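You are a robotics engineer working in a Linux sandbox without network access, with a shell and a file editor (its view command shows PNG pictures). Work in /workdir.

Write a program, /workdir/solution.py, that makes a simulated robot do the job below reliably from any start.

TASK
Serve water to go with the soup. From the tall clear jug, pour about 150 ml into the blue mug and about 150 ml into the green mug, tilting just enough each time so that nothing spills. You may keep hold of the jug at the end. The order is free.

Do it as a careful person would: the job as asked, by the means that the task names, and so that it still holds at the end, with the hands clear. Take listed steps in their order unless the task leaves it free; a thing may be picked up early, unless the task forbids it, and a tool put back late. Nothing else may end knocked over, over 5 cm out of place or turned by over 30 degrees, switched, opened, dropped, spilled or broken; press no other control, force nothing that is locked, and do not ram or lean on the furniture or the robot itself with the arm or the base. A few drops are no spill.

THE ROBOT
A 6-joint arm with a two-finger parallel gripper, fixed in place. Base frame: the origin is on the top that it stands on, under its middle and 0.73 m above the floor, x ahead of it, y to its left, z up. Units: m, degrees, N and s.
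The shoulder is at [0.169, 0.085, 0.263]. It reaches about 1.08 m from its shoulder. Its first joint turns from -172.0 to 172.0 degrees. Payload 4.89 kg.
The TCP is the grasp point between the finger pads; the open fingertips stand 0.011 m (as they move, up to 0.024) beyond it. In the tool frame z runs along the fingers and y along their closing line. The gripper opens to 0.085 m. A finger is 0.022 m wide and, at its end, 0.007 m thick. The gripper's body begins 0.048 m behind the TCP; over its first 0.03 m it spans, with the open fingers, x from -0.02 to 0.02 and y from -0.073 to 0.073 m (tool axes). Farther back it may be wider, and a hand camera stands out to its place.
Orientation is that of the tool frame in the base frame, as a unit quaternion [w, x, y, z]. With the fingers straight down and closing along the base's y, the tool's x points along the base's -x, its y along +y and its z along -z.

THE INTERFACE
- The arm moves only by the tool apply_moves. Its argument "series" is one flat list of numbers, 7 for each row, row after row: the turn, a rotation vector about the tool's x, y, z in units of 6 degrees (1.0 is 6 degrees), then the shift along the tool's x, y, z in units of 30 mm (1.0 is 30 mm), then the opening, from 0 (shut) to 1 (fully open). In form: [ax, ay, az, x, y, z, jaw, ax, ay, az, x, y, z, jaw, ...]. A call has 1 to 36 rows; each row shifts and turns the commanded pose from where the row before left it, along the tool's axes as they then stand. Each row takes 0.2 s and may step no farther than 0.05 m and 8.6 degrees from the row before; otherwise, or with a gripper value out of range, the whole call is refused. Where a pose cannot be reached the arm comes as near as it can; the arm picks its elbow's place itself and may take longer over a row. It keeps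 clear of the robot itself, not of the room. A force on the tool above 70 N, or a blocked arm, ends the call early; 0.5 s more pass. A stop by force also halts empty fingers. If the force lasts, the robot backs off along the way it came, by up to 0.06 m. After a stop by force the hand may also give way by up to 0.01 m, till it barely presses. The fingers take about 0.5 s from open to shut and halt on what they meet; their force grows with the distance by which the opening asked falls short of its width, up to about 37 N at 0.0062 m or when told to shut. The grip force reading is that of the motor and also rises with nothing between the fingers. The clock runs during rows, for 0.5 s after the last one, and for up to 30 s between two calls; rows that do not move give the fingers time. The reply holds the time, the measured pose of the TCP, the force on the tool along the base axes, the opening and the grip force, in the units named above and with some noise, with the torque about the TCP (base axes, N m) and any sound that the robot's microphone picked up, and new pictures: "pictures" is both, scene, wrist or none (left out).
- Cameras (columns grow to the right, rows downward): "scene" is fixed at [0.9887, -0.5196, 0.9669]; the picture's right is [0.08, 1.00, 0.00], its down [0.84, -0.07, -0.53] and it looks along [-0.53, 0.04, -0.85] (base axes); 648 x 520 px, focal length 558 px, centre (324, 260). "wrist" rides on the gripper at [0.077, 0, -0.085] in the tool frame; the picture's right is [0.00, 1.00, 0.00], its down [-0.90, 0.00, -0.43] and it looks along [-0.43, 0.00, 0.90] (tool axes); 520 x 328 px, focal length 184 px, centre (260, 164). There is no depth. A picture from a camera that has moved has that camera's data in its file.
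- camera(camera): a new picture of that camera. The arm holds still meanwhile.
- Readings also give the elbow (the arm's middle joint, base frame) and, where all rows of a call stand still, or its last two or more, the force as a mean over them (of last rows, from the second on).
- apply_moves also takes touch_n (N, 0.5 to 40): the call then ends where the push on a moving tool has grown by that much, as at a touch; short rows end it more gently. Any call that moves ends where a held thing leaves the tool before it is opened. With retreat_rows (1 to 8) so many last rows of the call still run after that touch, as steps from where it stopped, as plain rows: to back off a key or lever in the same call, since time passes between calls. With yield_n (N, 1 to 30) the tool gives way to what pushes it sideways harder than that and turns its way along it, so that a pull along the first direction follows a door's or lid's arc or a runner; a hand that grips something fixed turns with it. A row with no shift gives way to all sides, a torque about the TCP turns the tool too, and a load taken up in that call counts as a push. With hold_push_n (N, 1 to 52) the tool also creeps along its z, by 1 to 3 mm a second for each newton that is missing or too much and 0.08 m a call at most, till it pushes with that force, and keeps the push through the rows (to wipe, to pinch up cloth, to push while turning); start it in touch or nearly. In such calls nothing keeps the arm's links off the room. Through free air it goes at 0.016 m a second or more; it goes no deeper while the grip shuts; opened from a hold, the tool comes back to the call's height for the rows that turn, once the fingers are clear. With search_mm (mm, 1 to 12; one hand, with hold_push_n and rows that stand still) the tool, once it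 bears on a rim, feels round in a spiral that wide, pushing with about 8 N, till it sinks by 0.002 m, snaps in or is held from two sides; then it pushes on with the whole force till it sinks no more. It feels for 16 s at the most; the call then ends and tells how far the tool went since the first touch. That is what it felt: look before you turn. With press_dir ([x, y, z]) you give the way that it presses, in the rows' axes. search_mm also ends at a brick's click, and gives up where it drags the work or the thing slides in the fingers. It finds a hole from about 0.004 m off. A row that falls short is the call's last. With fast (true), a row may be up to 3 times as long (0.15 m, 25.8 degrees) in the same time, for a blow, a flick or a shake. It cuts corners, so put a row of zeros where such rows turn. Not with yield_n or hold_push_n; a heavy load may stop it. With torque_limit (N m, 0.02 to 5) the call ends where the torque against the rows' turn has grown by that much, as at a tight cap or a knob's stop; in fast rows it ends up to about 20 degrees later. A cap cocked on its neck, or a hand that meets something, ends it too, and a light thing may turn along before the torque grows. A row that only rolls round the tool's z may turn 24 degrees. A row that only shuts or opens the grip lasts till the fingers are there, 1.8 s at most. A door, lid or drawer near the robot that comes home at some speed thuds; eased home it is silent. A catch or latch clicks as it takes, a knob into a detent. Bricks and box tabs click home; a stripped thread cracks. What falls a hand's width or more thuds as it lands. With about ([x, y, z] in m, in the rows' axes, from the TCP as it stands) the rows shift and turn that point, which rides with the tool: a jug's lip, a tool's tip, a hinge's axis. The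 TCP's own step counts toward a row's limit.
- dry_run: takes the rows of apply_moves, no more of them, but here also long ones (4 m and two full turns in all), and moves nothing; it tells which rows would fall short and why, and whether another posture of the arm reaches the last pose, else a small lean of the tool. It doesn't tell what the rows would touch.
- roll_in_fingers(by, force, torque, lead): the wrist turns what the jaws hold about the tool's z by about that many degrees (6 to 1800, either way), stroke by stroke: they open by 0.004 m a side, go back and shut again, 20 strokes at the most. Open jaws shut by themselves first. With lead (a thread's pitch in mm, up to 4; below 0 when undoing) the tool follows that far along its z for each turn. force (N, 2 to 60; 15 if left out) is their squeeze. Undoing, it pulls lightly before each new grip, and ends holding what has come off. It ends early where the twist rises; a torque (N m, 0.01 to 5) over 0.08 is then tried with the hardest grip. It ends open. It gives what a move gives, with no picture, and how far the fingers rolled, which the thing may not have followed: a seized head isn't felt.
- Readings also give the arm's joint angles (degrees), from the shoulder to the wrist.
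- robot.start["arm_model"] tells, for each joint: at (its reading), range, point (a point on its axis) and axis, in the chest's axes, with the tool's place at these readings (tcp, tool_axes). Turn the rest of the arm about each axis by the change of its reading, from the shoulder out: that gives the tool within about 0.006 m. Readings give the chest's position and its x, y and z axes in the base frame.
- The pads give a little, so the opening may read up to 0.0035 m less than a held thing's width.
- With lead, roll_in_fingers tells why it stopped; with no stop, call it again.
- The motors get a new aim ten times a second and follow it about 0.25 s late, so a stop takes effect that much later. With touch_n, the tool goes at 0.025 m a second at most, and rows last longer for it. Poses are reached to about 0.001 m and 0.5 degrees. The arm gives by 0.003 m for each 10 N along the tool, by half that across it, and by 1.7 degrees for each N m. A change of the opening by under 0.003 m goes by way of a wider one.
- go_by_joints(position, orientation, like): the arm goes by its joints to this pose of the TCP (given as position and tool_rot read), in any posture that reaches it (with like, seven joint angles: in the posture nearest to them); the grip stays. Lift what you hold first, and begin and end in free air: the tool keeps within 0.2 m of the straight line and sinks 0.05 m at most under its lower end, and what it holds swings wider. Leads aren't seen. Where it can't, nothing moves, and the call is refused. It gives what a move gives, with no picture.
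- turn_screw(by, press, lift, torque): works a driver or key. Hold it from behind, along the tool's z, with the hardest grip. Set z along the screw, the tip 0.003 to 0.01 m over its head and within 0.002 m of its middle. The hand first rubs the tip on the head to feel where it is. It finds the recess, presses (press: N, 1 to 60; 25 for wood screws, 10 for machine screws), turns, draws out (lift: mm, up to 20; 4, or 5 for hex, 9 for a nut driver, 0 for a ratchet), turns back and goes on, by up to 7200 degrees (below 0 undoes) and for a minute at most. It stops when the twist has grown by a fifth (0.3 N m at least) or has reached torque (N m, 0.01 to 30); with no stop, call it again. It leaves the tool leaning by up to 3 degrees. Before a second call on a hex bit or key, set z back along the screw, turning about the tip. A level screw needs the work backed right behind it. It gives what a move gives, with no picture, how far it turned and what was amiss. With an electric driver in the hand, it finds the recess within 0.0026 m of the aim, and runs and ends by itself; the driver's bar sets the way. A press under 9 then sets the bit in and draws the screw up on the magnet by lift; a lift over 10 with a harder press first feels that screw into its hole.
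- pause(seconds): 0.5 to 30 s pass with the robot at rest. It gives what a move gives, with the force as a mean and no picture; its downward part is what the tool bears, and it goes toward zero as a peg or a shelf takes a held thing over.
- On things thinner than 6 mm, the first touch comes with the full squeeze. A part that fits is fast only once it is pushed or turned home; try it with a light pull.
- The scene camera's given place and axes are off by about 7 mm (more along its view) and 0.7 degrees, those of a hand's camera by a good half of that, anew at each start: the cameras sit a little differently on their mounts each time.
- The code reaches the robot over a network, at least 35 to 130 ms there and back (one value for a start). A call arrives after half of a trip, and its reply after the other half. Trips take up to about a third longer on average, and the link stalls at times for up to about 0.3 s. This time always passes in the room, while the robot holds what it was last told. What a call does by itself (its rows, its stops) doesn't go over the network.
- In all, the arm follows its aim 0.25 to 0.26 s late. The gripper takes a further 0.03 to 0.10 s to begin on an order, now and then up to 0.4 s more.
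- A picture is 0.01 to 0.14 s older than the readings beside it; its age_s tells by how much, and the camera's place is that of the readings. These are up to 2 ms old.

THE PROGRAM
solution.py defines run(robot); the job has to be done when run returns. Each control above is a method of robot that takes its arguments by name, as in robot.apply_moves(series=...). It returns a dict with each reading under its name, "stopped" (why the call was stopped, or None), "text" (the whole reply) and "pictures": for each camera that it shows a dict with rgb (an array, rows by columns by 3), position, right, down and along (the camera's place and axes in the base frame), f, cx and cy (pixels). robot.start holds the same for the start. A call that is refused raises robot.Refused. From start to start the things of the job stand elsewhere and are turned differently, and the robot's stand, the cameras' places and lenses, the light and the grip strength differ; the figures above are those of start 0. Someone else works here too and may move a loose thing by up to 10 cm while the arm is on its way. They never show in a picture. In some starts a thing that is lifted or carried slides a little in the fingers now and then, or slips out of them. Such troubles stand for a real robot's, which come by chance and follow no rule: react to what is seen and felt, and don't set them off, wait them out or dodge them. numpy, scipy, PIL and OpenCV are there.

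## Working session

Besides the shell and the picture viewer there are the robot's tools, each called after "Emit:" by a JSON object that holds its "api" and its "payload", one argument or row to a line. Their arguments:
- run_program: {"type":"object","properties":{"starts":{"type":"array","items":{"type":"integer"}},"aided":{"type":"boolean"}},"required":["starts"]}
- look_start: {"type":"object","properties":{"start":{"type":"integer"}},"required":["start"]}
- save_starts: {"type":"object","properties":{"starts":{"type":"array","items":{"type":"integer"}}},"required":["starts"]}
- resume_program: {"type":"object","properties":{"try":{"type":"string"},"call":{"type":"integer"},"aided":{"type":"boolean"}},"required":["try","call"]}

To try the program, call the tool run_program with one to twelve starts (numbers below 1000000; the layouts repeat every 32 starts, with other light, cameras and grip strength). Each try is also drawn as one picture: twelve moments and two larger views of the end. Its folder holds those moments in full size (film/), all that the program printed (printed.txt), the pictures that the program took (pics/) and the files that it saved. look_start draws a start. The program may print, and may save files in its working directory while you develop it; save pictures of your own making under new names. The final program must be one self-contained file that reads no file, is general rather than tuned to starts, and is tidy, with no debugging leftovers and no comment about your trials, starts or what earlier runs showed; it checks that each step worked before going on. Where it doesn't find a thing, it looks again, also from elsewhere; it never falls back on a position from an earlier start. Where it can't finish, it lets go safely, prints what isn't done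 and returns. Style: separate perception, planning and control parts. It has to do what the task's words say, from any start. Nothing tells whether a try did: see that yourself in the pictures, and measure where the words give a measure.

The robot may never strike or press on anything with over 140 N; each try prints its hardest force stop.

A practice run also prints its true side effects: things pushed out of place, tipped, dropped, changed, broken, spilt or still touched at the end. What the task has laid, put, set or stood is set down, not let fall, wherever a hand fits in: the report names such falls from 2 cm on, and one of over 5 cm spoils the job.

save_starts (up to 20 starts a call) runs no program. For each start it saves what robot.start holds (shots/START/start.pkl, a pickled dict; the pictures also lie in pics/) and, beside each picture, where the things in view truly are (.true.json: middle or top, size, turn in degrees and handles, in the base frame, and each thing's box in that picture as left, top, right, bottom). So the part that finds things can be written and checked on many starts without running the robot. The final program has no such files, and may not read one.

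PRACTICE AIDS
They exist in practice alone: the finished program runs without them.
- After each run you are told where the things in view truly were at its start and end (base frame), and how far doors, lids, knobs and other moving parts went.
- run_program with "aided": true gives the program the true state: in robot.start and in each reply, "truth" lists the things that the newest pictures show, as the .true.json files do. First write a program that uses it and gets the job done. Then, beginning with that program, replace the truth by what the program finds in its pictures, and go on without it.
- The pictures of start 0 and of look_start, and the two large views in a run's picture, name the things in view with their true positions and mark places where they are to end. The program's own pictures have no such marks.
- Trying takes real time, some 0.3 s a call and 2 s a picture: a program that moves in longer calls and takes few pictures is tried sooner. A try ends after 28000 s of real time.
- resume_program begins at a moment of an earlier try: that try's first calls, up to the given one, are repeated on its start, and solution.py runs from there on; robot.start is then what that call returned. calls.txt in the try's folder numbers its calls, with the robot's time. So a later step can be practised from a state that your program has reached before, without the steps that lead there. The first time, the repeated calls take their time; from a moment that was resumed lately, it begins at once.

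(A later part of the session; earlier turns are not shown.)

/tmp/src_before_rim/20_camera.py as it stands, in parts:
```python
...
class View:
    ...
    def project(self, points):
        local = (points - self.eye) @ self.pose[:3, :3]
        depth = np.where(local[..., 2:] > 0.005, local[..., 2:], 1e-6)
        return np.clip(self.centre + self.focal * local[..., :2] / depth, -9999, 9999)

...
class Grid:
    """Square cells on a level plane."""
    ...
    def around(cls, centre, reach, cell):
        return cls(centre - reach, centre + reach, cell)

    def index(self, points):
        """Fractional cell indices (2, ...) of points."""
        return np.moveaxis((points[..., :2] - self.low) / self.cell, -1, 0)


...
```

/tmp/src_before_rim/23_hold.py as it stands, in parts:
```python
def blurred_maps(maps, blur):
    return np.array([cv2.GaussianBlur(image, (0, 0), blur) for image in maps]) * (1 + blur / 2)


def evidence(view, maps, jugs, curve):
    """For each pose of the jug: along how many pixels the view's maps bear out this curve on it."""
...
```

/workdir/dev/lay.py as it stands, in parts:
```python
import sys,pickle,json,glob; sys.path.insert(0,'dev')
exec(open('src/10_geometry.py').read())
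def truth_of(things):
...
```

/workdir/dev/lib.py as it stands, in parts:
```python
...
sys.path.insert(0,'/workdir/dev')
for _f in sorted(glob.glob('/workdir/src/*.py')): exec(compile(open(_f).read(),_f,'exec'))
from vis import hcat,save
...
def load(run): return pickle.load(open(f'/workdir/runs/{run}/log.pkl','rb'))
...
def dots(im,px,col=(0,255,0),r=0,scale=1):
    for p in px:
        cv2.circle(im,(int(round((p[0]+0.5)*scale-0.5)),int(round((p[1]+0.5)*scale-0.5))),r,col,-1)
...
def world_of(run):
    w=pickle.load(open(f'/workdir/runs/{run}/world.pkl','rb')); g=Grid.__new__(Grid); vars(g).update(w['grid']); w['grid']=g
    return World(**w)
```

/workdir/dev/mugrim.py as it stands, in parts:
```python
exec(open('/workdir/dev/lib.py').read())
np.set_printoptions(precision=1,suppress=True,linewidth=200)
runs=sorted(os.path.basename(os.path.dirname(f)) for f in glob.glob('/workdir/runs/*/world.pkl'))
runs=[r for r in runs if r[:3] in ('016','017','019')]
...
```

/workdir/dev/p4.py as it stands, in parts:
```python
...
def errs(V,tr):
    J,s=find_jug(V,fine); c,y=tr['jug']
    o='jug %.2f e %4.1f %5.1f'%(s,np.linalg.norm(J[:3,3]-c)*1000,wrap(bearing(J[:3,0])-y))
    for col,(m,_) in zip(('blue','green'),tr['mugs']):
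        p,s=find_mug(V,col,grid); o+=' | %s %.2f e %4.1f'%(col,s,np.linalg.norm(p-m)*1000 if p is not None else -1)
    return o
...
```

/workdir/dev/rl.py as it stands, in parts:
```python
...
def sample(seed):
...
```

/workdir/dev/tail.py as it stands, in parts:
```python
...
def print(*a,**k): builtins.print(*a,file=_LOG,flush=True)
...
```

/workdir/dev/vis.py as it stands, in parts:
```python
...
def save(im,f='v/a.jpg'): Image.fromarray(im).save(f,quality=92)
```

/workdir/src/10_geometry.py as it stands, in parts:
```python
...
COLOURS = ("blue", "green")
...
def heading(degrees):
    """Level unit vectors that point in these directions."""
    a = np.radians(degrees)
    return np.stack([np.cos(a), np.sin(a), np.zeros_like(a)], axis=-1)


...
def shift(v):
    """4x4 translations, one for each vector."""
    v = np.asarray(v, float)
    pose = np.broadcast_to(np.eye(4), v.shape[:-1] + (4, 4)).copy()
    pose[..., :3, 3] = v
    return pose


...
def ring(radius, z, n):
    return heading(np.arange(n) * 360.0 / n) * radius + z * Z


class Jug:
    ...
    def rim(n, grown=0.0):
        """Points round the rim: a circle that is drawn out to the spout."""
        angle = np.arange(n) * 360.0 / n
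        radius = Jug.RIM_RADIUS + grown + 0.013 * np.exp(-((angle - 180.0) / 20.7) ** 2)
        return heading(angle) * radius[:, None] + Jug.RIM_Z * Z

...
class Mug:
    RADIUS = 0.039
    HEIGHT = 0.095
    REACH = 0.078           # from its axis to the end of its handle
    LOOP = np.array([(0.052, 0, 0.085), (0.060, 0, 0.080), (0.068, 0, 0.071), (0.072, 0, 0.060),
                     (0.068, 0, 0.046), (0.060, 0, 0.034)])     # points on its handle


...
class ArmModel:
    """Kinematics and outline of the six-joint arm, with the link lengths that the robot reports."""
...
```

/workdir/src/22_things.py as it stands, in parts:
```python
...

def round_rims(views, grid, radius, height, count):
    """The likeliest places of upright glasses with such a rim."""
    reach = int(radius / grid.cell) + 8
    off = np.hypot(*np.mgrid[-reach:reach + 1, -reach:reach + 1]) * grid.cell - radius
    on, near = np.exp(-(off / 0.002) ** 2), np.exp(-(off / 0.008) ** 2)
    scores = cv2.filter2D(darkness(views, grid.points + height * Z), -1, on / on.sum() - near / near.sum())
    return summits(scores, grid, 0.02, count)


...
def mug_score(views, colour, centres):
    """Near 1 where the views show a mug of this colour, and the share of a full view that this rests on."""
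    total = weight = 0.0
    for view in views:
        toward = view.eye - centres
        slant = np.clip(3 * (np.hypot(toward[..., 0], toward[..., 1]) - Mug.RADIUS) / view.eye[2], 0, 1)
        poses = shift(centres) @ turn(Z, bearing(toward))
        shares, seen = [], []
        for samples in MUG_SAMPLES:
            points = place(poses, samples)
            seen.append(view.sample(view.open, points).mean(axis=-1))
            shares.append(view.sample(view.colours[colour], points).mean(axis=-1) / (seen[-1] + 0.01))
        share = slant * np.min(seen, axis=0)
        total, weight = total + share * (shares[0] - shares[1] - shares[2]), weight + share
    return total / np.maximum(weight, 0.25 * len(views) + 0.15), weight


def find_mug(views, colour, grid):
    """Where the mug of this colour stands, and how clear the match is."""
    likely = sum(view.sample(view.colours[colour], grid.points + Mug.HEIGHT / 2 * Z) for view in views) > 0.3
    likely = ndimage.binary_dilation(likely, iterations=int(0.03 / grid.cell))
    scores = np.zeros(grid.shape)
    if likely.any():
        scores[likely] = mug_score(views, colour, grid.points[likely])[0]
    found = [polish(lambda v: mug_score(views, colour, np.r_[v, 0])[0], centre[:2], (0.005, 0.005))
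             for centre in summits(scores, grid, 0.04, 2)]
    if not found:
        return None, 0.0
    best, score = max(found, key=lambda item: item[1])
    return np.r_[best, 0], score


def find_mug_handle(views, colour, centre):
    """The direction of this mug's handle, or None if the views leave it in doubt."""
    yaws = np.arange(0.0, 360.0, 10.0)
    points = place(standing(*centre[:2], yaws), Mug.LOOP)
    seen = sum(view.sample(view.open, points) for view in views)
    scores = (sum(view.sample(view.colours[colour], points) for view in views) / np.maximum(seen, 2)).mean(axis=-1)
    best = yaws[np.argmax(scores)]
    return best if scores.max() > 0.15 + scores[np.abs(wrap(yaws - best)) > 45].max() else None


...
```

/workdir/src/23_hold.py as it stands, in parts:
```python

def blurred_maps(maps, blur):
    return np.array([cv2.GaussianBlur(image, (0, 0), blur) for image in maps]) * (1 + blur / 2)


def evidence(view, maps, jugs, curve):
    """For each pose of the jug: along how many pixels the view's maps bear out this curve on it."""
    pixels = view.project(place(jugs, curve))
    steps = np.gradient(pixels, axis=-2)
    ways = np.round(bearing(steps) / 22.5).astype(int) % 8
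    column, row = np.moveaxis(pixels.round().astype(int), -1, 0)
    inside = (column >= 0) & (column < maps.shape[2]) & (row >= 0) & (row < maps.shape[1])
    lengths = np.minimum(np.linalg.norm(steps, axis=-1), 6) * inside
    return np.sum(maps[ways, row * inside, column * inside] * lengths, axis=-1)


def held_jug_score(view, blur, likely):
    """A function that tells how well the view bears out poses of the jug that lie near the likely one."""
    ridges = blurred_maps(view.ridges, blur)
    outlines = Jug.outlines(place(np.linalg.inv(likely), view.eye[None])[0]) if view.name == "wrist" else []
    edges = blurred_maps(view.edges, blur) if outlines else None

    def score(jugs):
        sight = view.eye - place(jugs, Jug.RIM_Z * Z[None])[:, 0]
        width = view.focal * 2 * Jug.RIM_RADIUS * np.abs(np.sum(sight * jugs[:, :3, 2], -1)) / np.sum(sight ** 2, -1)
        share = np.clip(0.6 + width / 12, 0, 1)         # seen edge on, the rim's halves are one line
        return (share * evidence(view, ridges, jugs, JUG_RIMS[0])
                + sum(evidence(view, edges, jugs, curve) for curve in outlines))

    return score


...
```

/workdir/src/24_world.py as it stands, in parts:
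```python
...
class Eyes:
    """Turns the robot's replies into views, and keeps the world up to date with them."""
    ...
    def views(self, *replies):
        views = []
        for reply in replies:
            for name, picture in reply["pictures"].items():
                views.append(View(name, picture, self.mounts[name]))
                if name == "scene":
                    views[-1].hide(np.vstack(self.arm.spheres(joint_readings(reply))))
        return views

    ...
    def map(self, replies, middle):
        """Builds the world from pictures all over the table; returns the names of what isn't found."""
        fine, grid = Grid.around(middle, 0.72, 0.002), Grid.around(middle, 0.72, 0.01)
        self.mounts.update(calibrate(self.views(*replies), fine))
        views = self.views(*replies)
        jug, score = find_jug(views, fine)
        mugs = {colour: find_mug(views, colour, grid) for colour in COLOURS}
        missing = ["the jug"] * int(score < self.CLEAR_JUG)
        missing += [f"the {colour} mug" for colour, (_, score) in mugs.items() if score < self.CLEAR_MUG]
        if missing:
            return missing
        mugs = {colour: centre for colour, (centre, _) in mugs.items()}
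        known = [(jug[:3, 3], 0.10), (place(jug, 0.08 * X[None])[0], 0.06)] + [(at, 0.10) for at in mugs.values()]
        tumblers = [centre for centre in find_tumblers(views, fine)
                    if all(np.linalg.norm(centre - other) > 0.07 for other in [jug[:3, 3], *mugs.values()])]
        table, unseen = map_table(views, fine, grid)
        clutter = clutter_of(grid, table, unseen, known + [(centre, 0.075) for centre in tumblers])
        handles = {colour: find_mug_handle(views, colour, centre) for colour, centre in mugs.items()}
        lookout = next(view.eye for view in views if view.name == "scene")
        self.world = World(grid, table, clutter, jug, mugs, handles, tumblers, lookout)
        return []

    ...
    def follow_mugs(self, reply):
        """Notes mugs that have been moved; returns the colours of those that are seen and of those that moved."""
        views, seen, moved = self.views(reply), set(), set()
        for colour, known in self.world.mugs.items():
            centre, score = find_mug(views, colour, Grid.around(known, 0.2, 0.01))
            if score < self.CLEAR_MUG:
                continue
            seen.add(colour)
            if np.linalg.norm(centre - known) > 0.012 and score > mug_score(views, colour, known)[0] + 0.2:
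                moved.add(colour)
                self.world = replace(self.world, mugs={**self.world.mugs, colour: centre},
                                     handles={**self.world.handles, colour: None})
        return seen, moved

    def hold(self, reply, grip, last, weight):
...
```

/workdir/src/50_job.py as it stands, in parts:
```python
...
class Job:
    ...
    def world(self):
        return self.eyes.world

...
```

```bash
cd /workdir; export OMP_NUM_THREADS=1; cat dev/ed.py; cp -r src /tmp/src_023; cat > /tmp/e1.py <<'E'
import sys; sys.path.insert(0,'/workdir/dev')
import re
def sub(f,a,b):
    p='/workdir/src/'+f; s=open(p).read(); assert s.count(a)==1,(f,a,s.count(a)); open(p,'w').write(s.replace(a,b))
T='22_things.py'
sub(T,'"""Near 1 where the views show a mug of this colour, and the share of a full view that this rests on."""','"""Near 1 where the views show a mug of this colour."""')
sub(T,'0.25 * len(views) + 0.15), weight\n','0.25 * len(views) + 0.15)\n')
sub(T,'mug_score(views, colour, grid.points[likely])[0]','mug_score(views, colour, grid.points[likely])')
sub(T,'mug_score(views, colour, np.r_[v, 0])[0]','mug_score(views, colour, np.r_[v, 0])')
# shared curve evidence moves in front of its first use
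H='23_hold.py'; s=open('/workdir/src/'+H).read()
shared=s[s.index('def blurred_maps'):s.index('def held_jug_score')]
sub(H,shared,'')
shared=shared.replace('jugs, curve','poses, curve').replace('For each pose of the jug:','For each pose of a thing:')
sub(T,'def round_rims(',shared+'def round_rims(')
sub(T,'def find_mug_handle(','''def centre_on_rim(views, rough):
    """A mug's exact place, from the white line of its rim."""
    places = Grid.around(rough, 0.012, 0.001).points.reshape(-1, 3)
    scores = sum(evidence(view, blurred_maps(view.ridges, 1.0), shift(places), Mug.RIM) for view in views)
    return places[np.argmax(scores)]


def in_full_view(views, centre):
    """Whether one of the views would show all of a mug that stands here."""
    body = centre + np.vstack([ring(Mug.RADIUS, z, 12) for z in np.linspace(0, Mug.HEIGHT, 3)])
    return any(view.sample(view.open, body).mean() > 0.9 for view in views)


def find_mug_handle(''')
sub('10_geometry.py','''    REACH = 0.078           # from its axis to the end of its handle
''','''    REACH = 0.078           # from its axis to the end of its handle
    RIM = ring(RADIUS - 0.0015, HEIGHT, 60)
''')
Wd='24_world.py'
sub(Wd,'mugs = {colour: centre for colour, (centre, _) in mugs.items()}','mugs = {colour: centre_on_rim(views, centre) for colour, (centre, _) in mugs.items()}')
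sub(Wd,'''            seen.add(colour)
            if np.linalg.norm(centre - known) > 0.012 and score > mug_score(views, colour, known)[0] + 0.2:
                moved.add(colour)
                self.world = replace(self.world, mugs={**self.world.mugs, colour: centre},
                                     handles={**self.world.handles, colour: None})
        return seen, moved
''','''            if np.linalg.norm(centre - known) < 0.012 or score < mug_score(views, colour, known) + 0.2:
                seen.add(colour)
            elif in_full_view(views, known) or in_full_view(views, centre):     # a part alone can mislead
                moved.add(colour)
                self.world = replace(self.world, mugs={**self.world.mugs, colour: centre_on_rim(views, centre)},
                                     handles={**self.world.handles, colour: None})
        return seen | moved, moved
''')
E
python /tmp/e1.py; cat dev/disturb.py
```

```text
def sub(p,*pairs):
    p='/workdir/'+p; s=open(p).read()
    for a,b in pairs:
        assert s.count(a)==1,(p,a,s.count(a)); s=s.replace(a,b)
    open(p,'w').write(s)
def between(p,a,b,new):
    p='/workdir/'+p; s=open(p).read(); i=s.index(a); j=s.index(b,i) if b else len(s); open(p,'w').write(s[:i]+new+s[j:])

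# ---- belief corruption (stands in for things being moved) ----
_S={'looks':0,'mugs':set(),'skip':0}
def _rng():
    if 'rng' not in _S: _S['rng']=np.random.default_rng(int(abs(_L[0]['position'][0])*1e4))
    return _S['rng']
_lc=Job.look_closely
def _lc2(self):
    ok=_lc(self); w=self.world; R=_rng()
    if ok and _S['looks']<2 and not _S.get('just'):
        for _ in range(12):
            d=heading(R.uniform(0,360))*R.uniform(0.02,0.10); J=shift(d)@w.jug@turn(Z,R.uniform(-15,15)); P=Planner(self.arm.model,replace(w,jug=J))
            if P.room.distance(carry_spheres(J,P.HULL))>0.01 and P.room.from_edge(J[None])[0]>0.08:
                s=P.next_step(self.unserved)
                if s is not None:
                    _S['looks']+=1; _S['just']=True; _S['skip']=int(R.random()<0.5 and np.linalg.norm(d)<0.05); self.eyes.world=P.world; print('FAKE jug',np.round(d,3),'skip',_S['skip']); break
    else: _S['just']=False
    return ok
Job.look_closely=_lc2
_jm=Eyes.jug_has_moved
def _jm2(self,reply):
    if _S['skip']: _S['skip']=0; return False
    return _jm(self,reply)
Eyes.jug_has_moved=_jm2
_co=Job.come_over
def _co2(self,colour):
    w=self.world; R=_rng()
    if colour not in _S['mugs']:
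        for _ in range(20):
            d=heading(R.uniform(0,360))*R.uniform(0.02,0.10); w2=replace(w,mugs={**w.mugs,colour:w.mugs[colour]+d})
            if Planner(self.arm.model,w2).heading_for(colour,self.arm.aim,self.hold)[0] is not None:
                _S['mugs'].add(colour); self.eyes.world=w2; print('FAKE',colour,np.round(d,3)); break
    r=_co(self,colour); print('  mug error',np.round(self.world.mugs[colour]-w.mugs[colour],4)[:2]); return r
Job.come_over=_co2
```

```bash
cd /workdir; export OMP_NUM_THREADS=1; cat > /tmp/e2.py <<'E'
import sys; sys.path.insert(0,'/workdir/dev')
from ed import sub
sub('src/24_world.py',('''            if np.linalg.norm(centre - known) < 0.012 or score < mug_score(views, colour, known) + 0.2:
                seen.add(colour)
            elif in_full_view(views, known) or in_full_view(views, centre):     # a part alone can mislead
''','''            as_before = mug_score(views, colour, known)
            if np.linalg.norm(centre - known) < 0.012 or as_before > max(score - 0.2, self.CLEAR_MUG):
                seen.add(colour)
            elif as_before < score - 0.2 and (in_full_view(views, known) or in_full_view(views, centre)):
'''),('''"""Notes mugs that have been moved; returns the colours of those that are seen and of those that moved."""
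        views,''','''"""Notes mugs that have been moved; returns the colours of those that are seen and of those that moved.

        A half-hidden mug is not trusted to have moved, as its handle may pass for its wall.
        """
        views,'''))
E
python /tmp/e2.py; cat > dev/mugviews2.py <<'E'
exec(open('/workdir/dev/lib.py').read())
from collections import Counter
np.set_printoptions(precision=1,suppress=True,linewidth=200)
runs=sorted(os.path.basename(os.path.dirname(f)) for f in glob.glob('/workdir/runs/*/world.pkl'))
runs=[r for r in runs if r[:3] in ('017','019','023')]
C=Counter(); R=np.random.default_rng(0); errs=[]
for run in runs[int(sys.argv[1])::2]:
    L=load(run); W=world_of(run); E=Eyes(ArmModel(L[0])); E.mounts=L[-1]['mounts']
    n=[i for i,r in enumerate(L) if i>2 and 'scene' in r.get('pictures',{})][0]
    V=E.views(*[r for r in L[2:n+1] if r.get('pictures')])
    W=replace(W,mugs={c:centre_on_rim(V,find_mug(V,c,Grid.around(k,0.1,0.01))[0]) for c,k in W.mugs.items()})
    for i,r in enumerate(L):
        if i<=n or 'scene' not in r.get('pictures',{}): continue
        E.world=W; seen,moved=E.follow_mugs(r)
        over=L[i-1].get('call')=='pause' and L[i-1]['args']['seconds']>5
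        for c in COLOURS:
            C['still','over' if over else 'other','moved' if c in moved else 'seen' if c in seen else 'unseen']+=1
            if c in moved: print('false move',run,i,c,(E.world.mugs[c]-W.mugs[c])*1000)
        if over:
            for _ in range(2):
                D={c:heading(R.uniform(0,360))*R.uniform(0.02,0.1) for c in COLOURS}
                E.world=replace(W,mugs={c:k+D[c] for c,k in W.mugs.items()}); seen,moved=E.follow_mugs(r)
                for c in COLOURS:
                    C['shifted','moved' if c in moved else 'seen' if c in seen else 'unseen']+=1
                    if c in moved: errs.append(np.linalg.norm(E.world.mugs[c]-W.mugs[c])*1000)
                    elif c in seen: print('missed',run,i,c,D[c]*1000)
for k in sorted(C): print(k,C[k])
print(np.percentile(errs,[50,90,97,100]))
E
python dev/mugviews2.py 0 > /tmp/a0 & python dev/mugviews2.py 1 > /tmp/a1; wait; cat /tmp/a0 /tmp/a1
```

```text
false move 023_start1101 114 blue [ 50.9 -24.5   0. ]
('shifted', 'moved') 181
('shifted', 'unseen') 27
('still', 'other', 'moved') 1
('still', 'other', 'seen') 694
('still', 'other', 'unseen') 133
('still', 'over', 'seen') 91
('still', 'over', 'unseen') 13
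[ 1.1  7.  10.1 11.4]
('shifted', 'moved') 189
('shifted', 'unseen') 23
('still', 'other', 'seen') 677
('still', 'other', 'unseen') 133
('still', 'over', 'seen') 98
('still', 'over', 'unseen') 8
[ 1.3  9.1 11.4 15.6]
```

```bash
cd /workdir; export OMP_NUM_THREADS=1; cat > /tmp/r5.py <<'E'
exec(open('/workdir/dev/lib.py').read())
from PIL import Image
np.set_printoptions(precision=2,suppress=True,linewidth=200)
run='023_start1101';L=load(run); W=world_of(run); E=Eyes(ArmModel(L[0])); E.mounts=L[-1]['mounts']
r=L[114]; V=E.views(r); k=W.mugs['blue']
ce,sc=find_mug(V,'blue',Grid.around(k,0.2,0.01)); print(ce-k,sc,mug_score(V,'blue',k),[ (v.name,mug_score([v],'blue',k),mug_score([v],'blue',ce),in_full_view([v],k),in_full_view([v],ce)) for v in V])
ims=[]
for v in V:
    im=(v.rgb*(0.6+0.4*v.open[...,None])).astype(np.uint8).copy()
    dots(im,v.project(Mug.RIM+k),(255,255,0)); dots(im,v.project(Mug.RIM+ce),(255,0,0))
    ims.append(cv2.resize(im,(int(im.shape[1]*600/im.shape[0]),600)))
Image.fromarray(np.hstack(ims)).save('/workdir/v/m114.png')
E
python /tmp/r5.py
```

```text
[ 0.04 -0.03  0.  ] 0.24952833847305297 0.004436999559402466 [('scene', np.float64(0.004436999559402466), np.float64(0.2566577196121216), True, True), ('wrist', np.float64(0.0), np.float64(0.0), False, False)]
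```

View /workdir/v/m114.png

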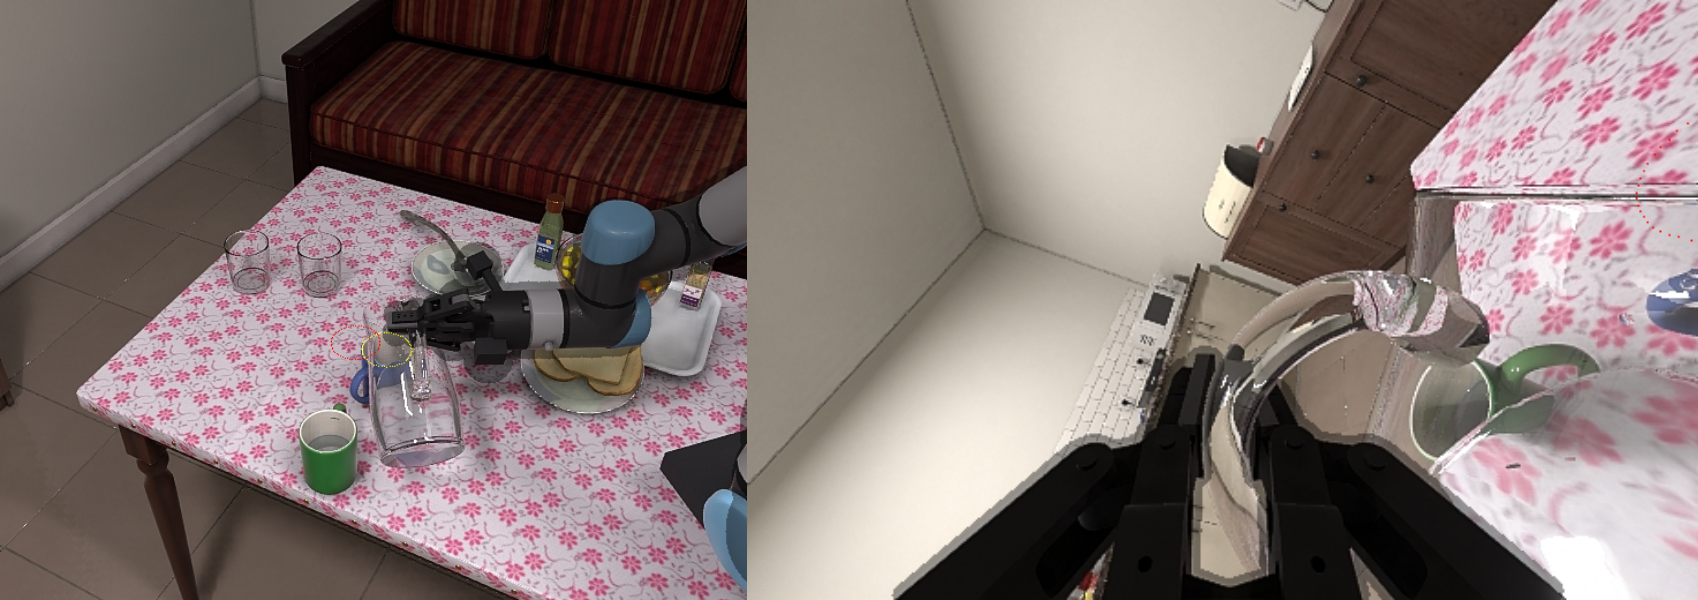

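```bash
cd /workdir; sed -n 100,282p src/10_geometry.py
```

```text
def ring(radius, z, n):
    return heading(np.arange(n) * 360.0 / n) * radius + z * Z


class Jug:
    """The jug's shape.  Its frame: origin under the body's axis, x toward the handle, z up."""
    HEIGHT = 0.21
    FOOT = 0.0505           # radius of the edge that it stands on
    WALL = np.array([(0.000, FOOT), (0.006, 0.055), (0.020, 0.058), (0.050, 0.0595), (0.090, 0.0575),
                     (0.130, 0.053), (0.170, 0.049), (0.210, 0.050)])            # height, radius
    STRAP = np.array([(0.064, 0.1847), (0.081, 0.1808), (0.095, 0.169), (0.1035, 0.155), (0.105, 0.140),
                      (0.1005, 0.118), (0.092, 0.098), (0.082, 0.078), (0.068, 0.064)])  # x, z of its middle
    STRAP_SECTION = (0.0075, 0.011)     # half its thickness and half its width
    LIP = np.array([-0.0635, 0.0, HEIGHT])
    RIM_RADIUS = 0.0486
    RIM_Z = 0.2095
    EMPTY_WEIGHT = 8.35     # N
    EMPTY_CENTRE = np.array([0.0126, 0.0, 0.0887])
    ML_PER_DEGREE = 34.0    # what runs out for each degree of further tilt

    @staticmethod
    def spilling_tilt(volume):
        """The tilt at which this much water reaches the lip."""
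        return 86.7 - volume / Jug.ML_PER_DEGREE

    @staticmethod
    def volume(weight):
        return (weight - Jug.EMPTY_WEIGHT) / NEWTONS_PER_ML

    @staticmethod
    def centre_of_weight(tilt, weight):
        """Where the weight of the tilted jug and its water acts."""
        cells = np.mgrid[-0.06:0.061:0.004, -0.06:0.061:0.004, 0.01:Jug.HEIGHT:0.004].reshape(3, -1).T   # 0.064 ml
        cells = cells[np.hypot(cells[:, 0], cells[:, 1]) < np.interp(cells[:, 2], *Jug.WALL.T) - 0.003]
        water = max(weight - Jug.EMPTY_WEIGHT, 0.1)
        wet = cells[np.argsort(cells @ turn(Y, -tilt)[2, :3])[:int(water / NEWTONS_PER_ML / 0.064)]]
        return np.average([Jug.EMPTY_CENTRE, wet.mean(axis=0)], axis=0, weights=[Jug.EMPTY_WEIGHT, water])

    @staticmethod
    def rim(n, grown=0.0):
        """Points round the rim: a circle that is drawn out to the spout."""
        angle = np.arange(n) * 360.0 / n
        radius = Jug.RIM_RADIUS + grown + 0.013 * np.exp(-((angle - 180.0) / 20.7) ** 2)
        return heading(angle) * radius[:, None] + Jug.RIM_Z * Z

    @staticmethod
    def outlines(eye):
        """Curves that are seen as edges from this point beside the handle: the strap's two sides and the wall."""
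        strap, marks = CubicSpline(range(len(Jug.STRAP)), np.insert(Jug.STRAP, 1, 0.0, axis=1)), np.linspace(0, 4, 25)
        middle, outward = strap(marks), unit(np.cross(strap(marks, 1), Y))
        axes = np.stack([Jug.STRAP_SECTION[0] * outward, Jug.STRAP_SECTION[1] * Y + 0 * outward], axis=1)
        across = np.cross(strap(marks, 1), middle - eye) * -np.sign(eye[1])
        bulge = np.einsum("nk,nki->ni", unit(np.einsum("nki,ni->nk", axes, across)), axes)
        curves = [middle + bulge, (middle - bulge)[:16]]
        for heights in (np.linspace(0.105, 0.155, 14), np.linspace(0.190, 0.206, 8)):
            radii = np.interp(heights, *Jug.WALL.T)
            side = bearing(eye) - np.sign(eye[1]) * np.degrees(np.arccos(radii / np.hypot(*eye[:2])))
            curves.append(heading(side) * radii[:, None] + heights[:, None] * Z)
        return curves

    @staticmethod
    def hull():
        """Points on the outside, as spheres (x, y, z, radius)."""
        heights = np.linspace(0, Jug.HEIGHT, 8)
        rings = [ring(np.interp(z, *Jug.WALL.T), z, 12) for z in heights]
        points = np.vstack(rings + [Jug.LIP])
        strap = np.insert(Jug.STRAP[::2], 1, 0.0, axis=1)
        return np.vstack([np.c_[points, np.zeros(len(points))], np.c_[strap, np.full(len(strap), 0.012)]])

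    @staticmethod
    def depth(tilt):
        """How far the jug's lowest point lies under its origin when it is tilted toward the spout."""
        a = np.radians(np.asarray(tilt, float))[..., None]
        return np.max(Jug.WALL[:, 1] * np.sin(a) - Jug.WALL[:, 0] * np.cos(a), axis=-1)


class Mug:
    RADIUS = 0.039
    HEIGHT = 0.095
    REACH = 0.078           # from its axis to the end of its handle
    RIM = ring(RADIUS - 0.0015, HEIGHT, 60)
    LOOP = np.array([(0.052, 0, 0.085), (0.060, 0, 0.080), (0.068, 0, 0.071), (0.072, 0, 0.060),
                     (0.068, 0, 0.046), (0.060, 0, 0.034)])     # points on its handle


class Tumbler:
    RADIUS = 0.039
    HEIGHT = 0.092


def chain(start, end, radius, n):
    """n spheres in a row."""
    return np.c_[np.linspace(start, end, n), np.full(n, radius)]


HANGING, LEVEL = "hanging", "level"


class ArmModel:
    """Kinematics and outline of the six-joint arm, with the link lengths that the robot reports."""
    HAND = np.vstack([
        chain((0, 0, -0.26), (0, 0, -0.10), 0.043, 7),             # last link and the gripper's base
        chain((0, -0.052, -0.062), (0, 0.052, -0.062), 0.024, 5),  # knuckles
        [(0.080, 0, -0.097, 0.026), (0.050, 0, -0.110, 0.016),     # camera and its bracket
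         (-0.050, 0, -0.098, 0.026)]])                             # box on the other side
    FINGERS = np.vstack([chain((0, s * 0.038, -0.035), (0, s * 0.026, 0.012), 0.014, 3) for s in (-1, 1)])
    PLATE = np.array([(-0.115, -0.240, 0.0), (0.160, 0.115, 0.112)])      # corners of the stand
    MAST = (-0.080, -0.185, 0.035)                                        # x, y, radius

    def __init__(self, start):
        model = start["arm_model"]
        points, axes = np.array(model["point"]), np.array(model["axis"])

        def across(v, axis):
            return np.linalg.norm(np.cross(v, axis))

        self.shoulder = np.array(start["chest position"]) + points[0]
        self.upper = across(points[3] - points[1], axes[1])
        self.fore = across(points[4] - points[3], axes[1])
        self.side = (points[5] - points[0]) @ axes[1]
        self.link = across(points[6] - points[5], axes[6])
        self.hand = (np.array(model["tcp"]) - points[5]) @ axes[6]
        self.limits = np.delete(np.array(model["range"]), 2, axis=0)

    def joints(self, poses, branch):
        """Joint angles for tool poses, NaN out of reach.

        The branch is HANGING for a hand that points down, or LEVEL for a near-level one under the wrist's link.
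        """
        wrist = poses[..., :3, 3] - self.hand * poses[..., :3, 2] - self.shoulder
        with np.errstate(invalid="ignore"):
            out = np.sqrt(wrist[..., 0] ** 2 + wrist[..., 1] ** 2 - self.side ** 2)
            q1 = bearing(wrist) - np.degrees(np.arctan2(self.side, out))
            m = turn(Z, -q1) @ poses @ turn(Y, 180.0)
            q5, pitch = np.degrees(np.arccos(np.clip(-m[..., 1, 2], -1, 1))), np.arctan2(m[..., 0, 2], m[..., 2, 2])
            if branch == LEVEL:
                side = np.sign(m[..., 0, 2])
                q5, pitch = side * q5, np.arctan2(np.abs(m[..., 0, 2]) + 0.03, side * m[..., 2, 2])
            q6 = -bearing((turn(X, q5 - 90.0) @ turn(Y, -np.degrees(pitch)) @ m)[..., 0])
            a, b = out - self.link * np.cos(pitch), wrist[..., 2] + self.link * np.sin(pitch)
            q3 = np.arccos((a * a + b * b - self.upper ** 2 - self.fore ** 2) / (2 * self.upper * self.fore))
            q2 = np.arctan2(a, b) - np.arctan2(self.fore * np.sin(q3), self.upper + self.fore * np.cos(q3))
            q4 = (np.degrees(q2 + q3 - pitch) - self.limits[3, 0]) % 360.0 + self.limits[3, 0]
        return np.stack([q1, np.degrees(q2), np.degrees(q3), q4, q5, q6], axis=-1)

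    def _links(self, q):
        """The frames of the upper arm, forearm, wrist and tool."""
        upper = shift(self.shoulder) @ turn(Z, q[..., 0]) @ turn(Y, q[..., 1])
        fore = upper @ shift(self.upper * Z) @ turn(Y, q[..., 2])
        wrist = fore @ shift(self.fore * Z + self.side * Y) @ turn(Y, -q[..., 3])
        tool = (wrist @ shift(self.link * X) @ turn(X, 90.0 - q[..., 4]) @ turn(Z, -q[..., 5])
                @ turn(Y, 180.0) @ shift(self.hand * Z))
        return upper, fore, wrist, tool

    def tool(self, q):
        return self._links(q)[-1]

    def spheres(self, q):
        """Spheres (..., n, 4) that cover the upper arm, the forearm, the wrist and the hand."""
        shapes = (chain((0, 0.135, 0), (0, 0.135, self.upper), 0.062, 8),
                  np.vstack([[(0, 0.01, 0, 0.066)], chain((0, 0.007, 0.06), (0, 0.007, self.fore), 0.043, 9)]),
                  np.vstack([chain((0, -0.155, 0), (0, -0.04, 0), 0.045, 4),
                             chain((-0.02, 0, 0), (0.06, 0, 0), 0.044, 3)]),
                  np.vstack([self.HAND, self.FINGERS]))
        return [carry_spheres(link, shape) for link, shape in zip(self._links(q), shapes)]


def carry_spheres(poses, spheres):
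    centres = place(poses, spheres[..., :3])
    return np.concatenate([centres, np.broadcast_to(spheres[..., 3:], centres.shape[:-1] + (1,))], axis=-1)


def joint_readings(reply):
    return np.delete(np.array(reply["joint angles"], float), 2)


def tool_pose(reply):
    pose = shift(reply["position"])
    pose[:3, :3] = Rotation.from_quat(np.roll(reply["tool_rot"], -1)).as_matrix()
    return pose
```

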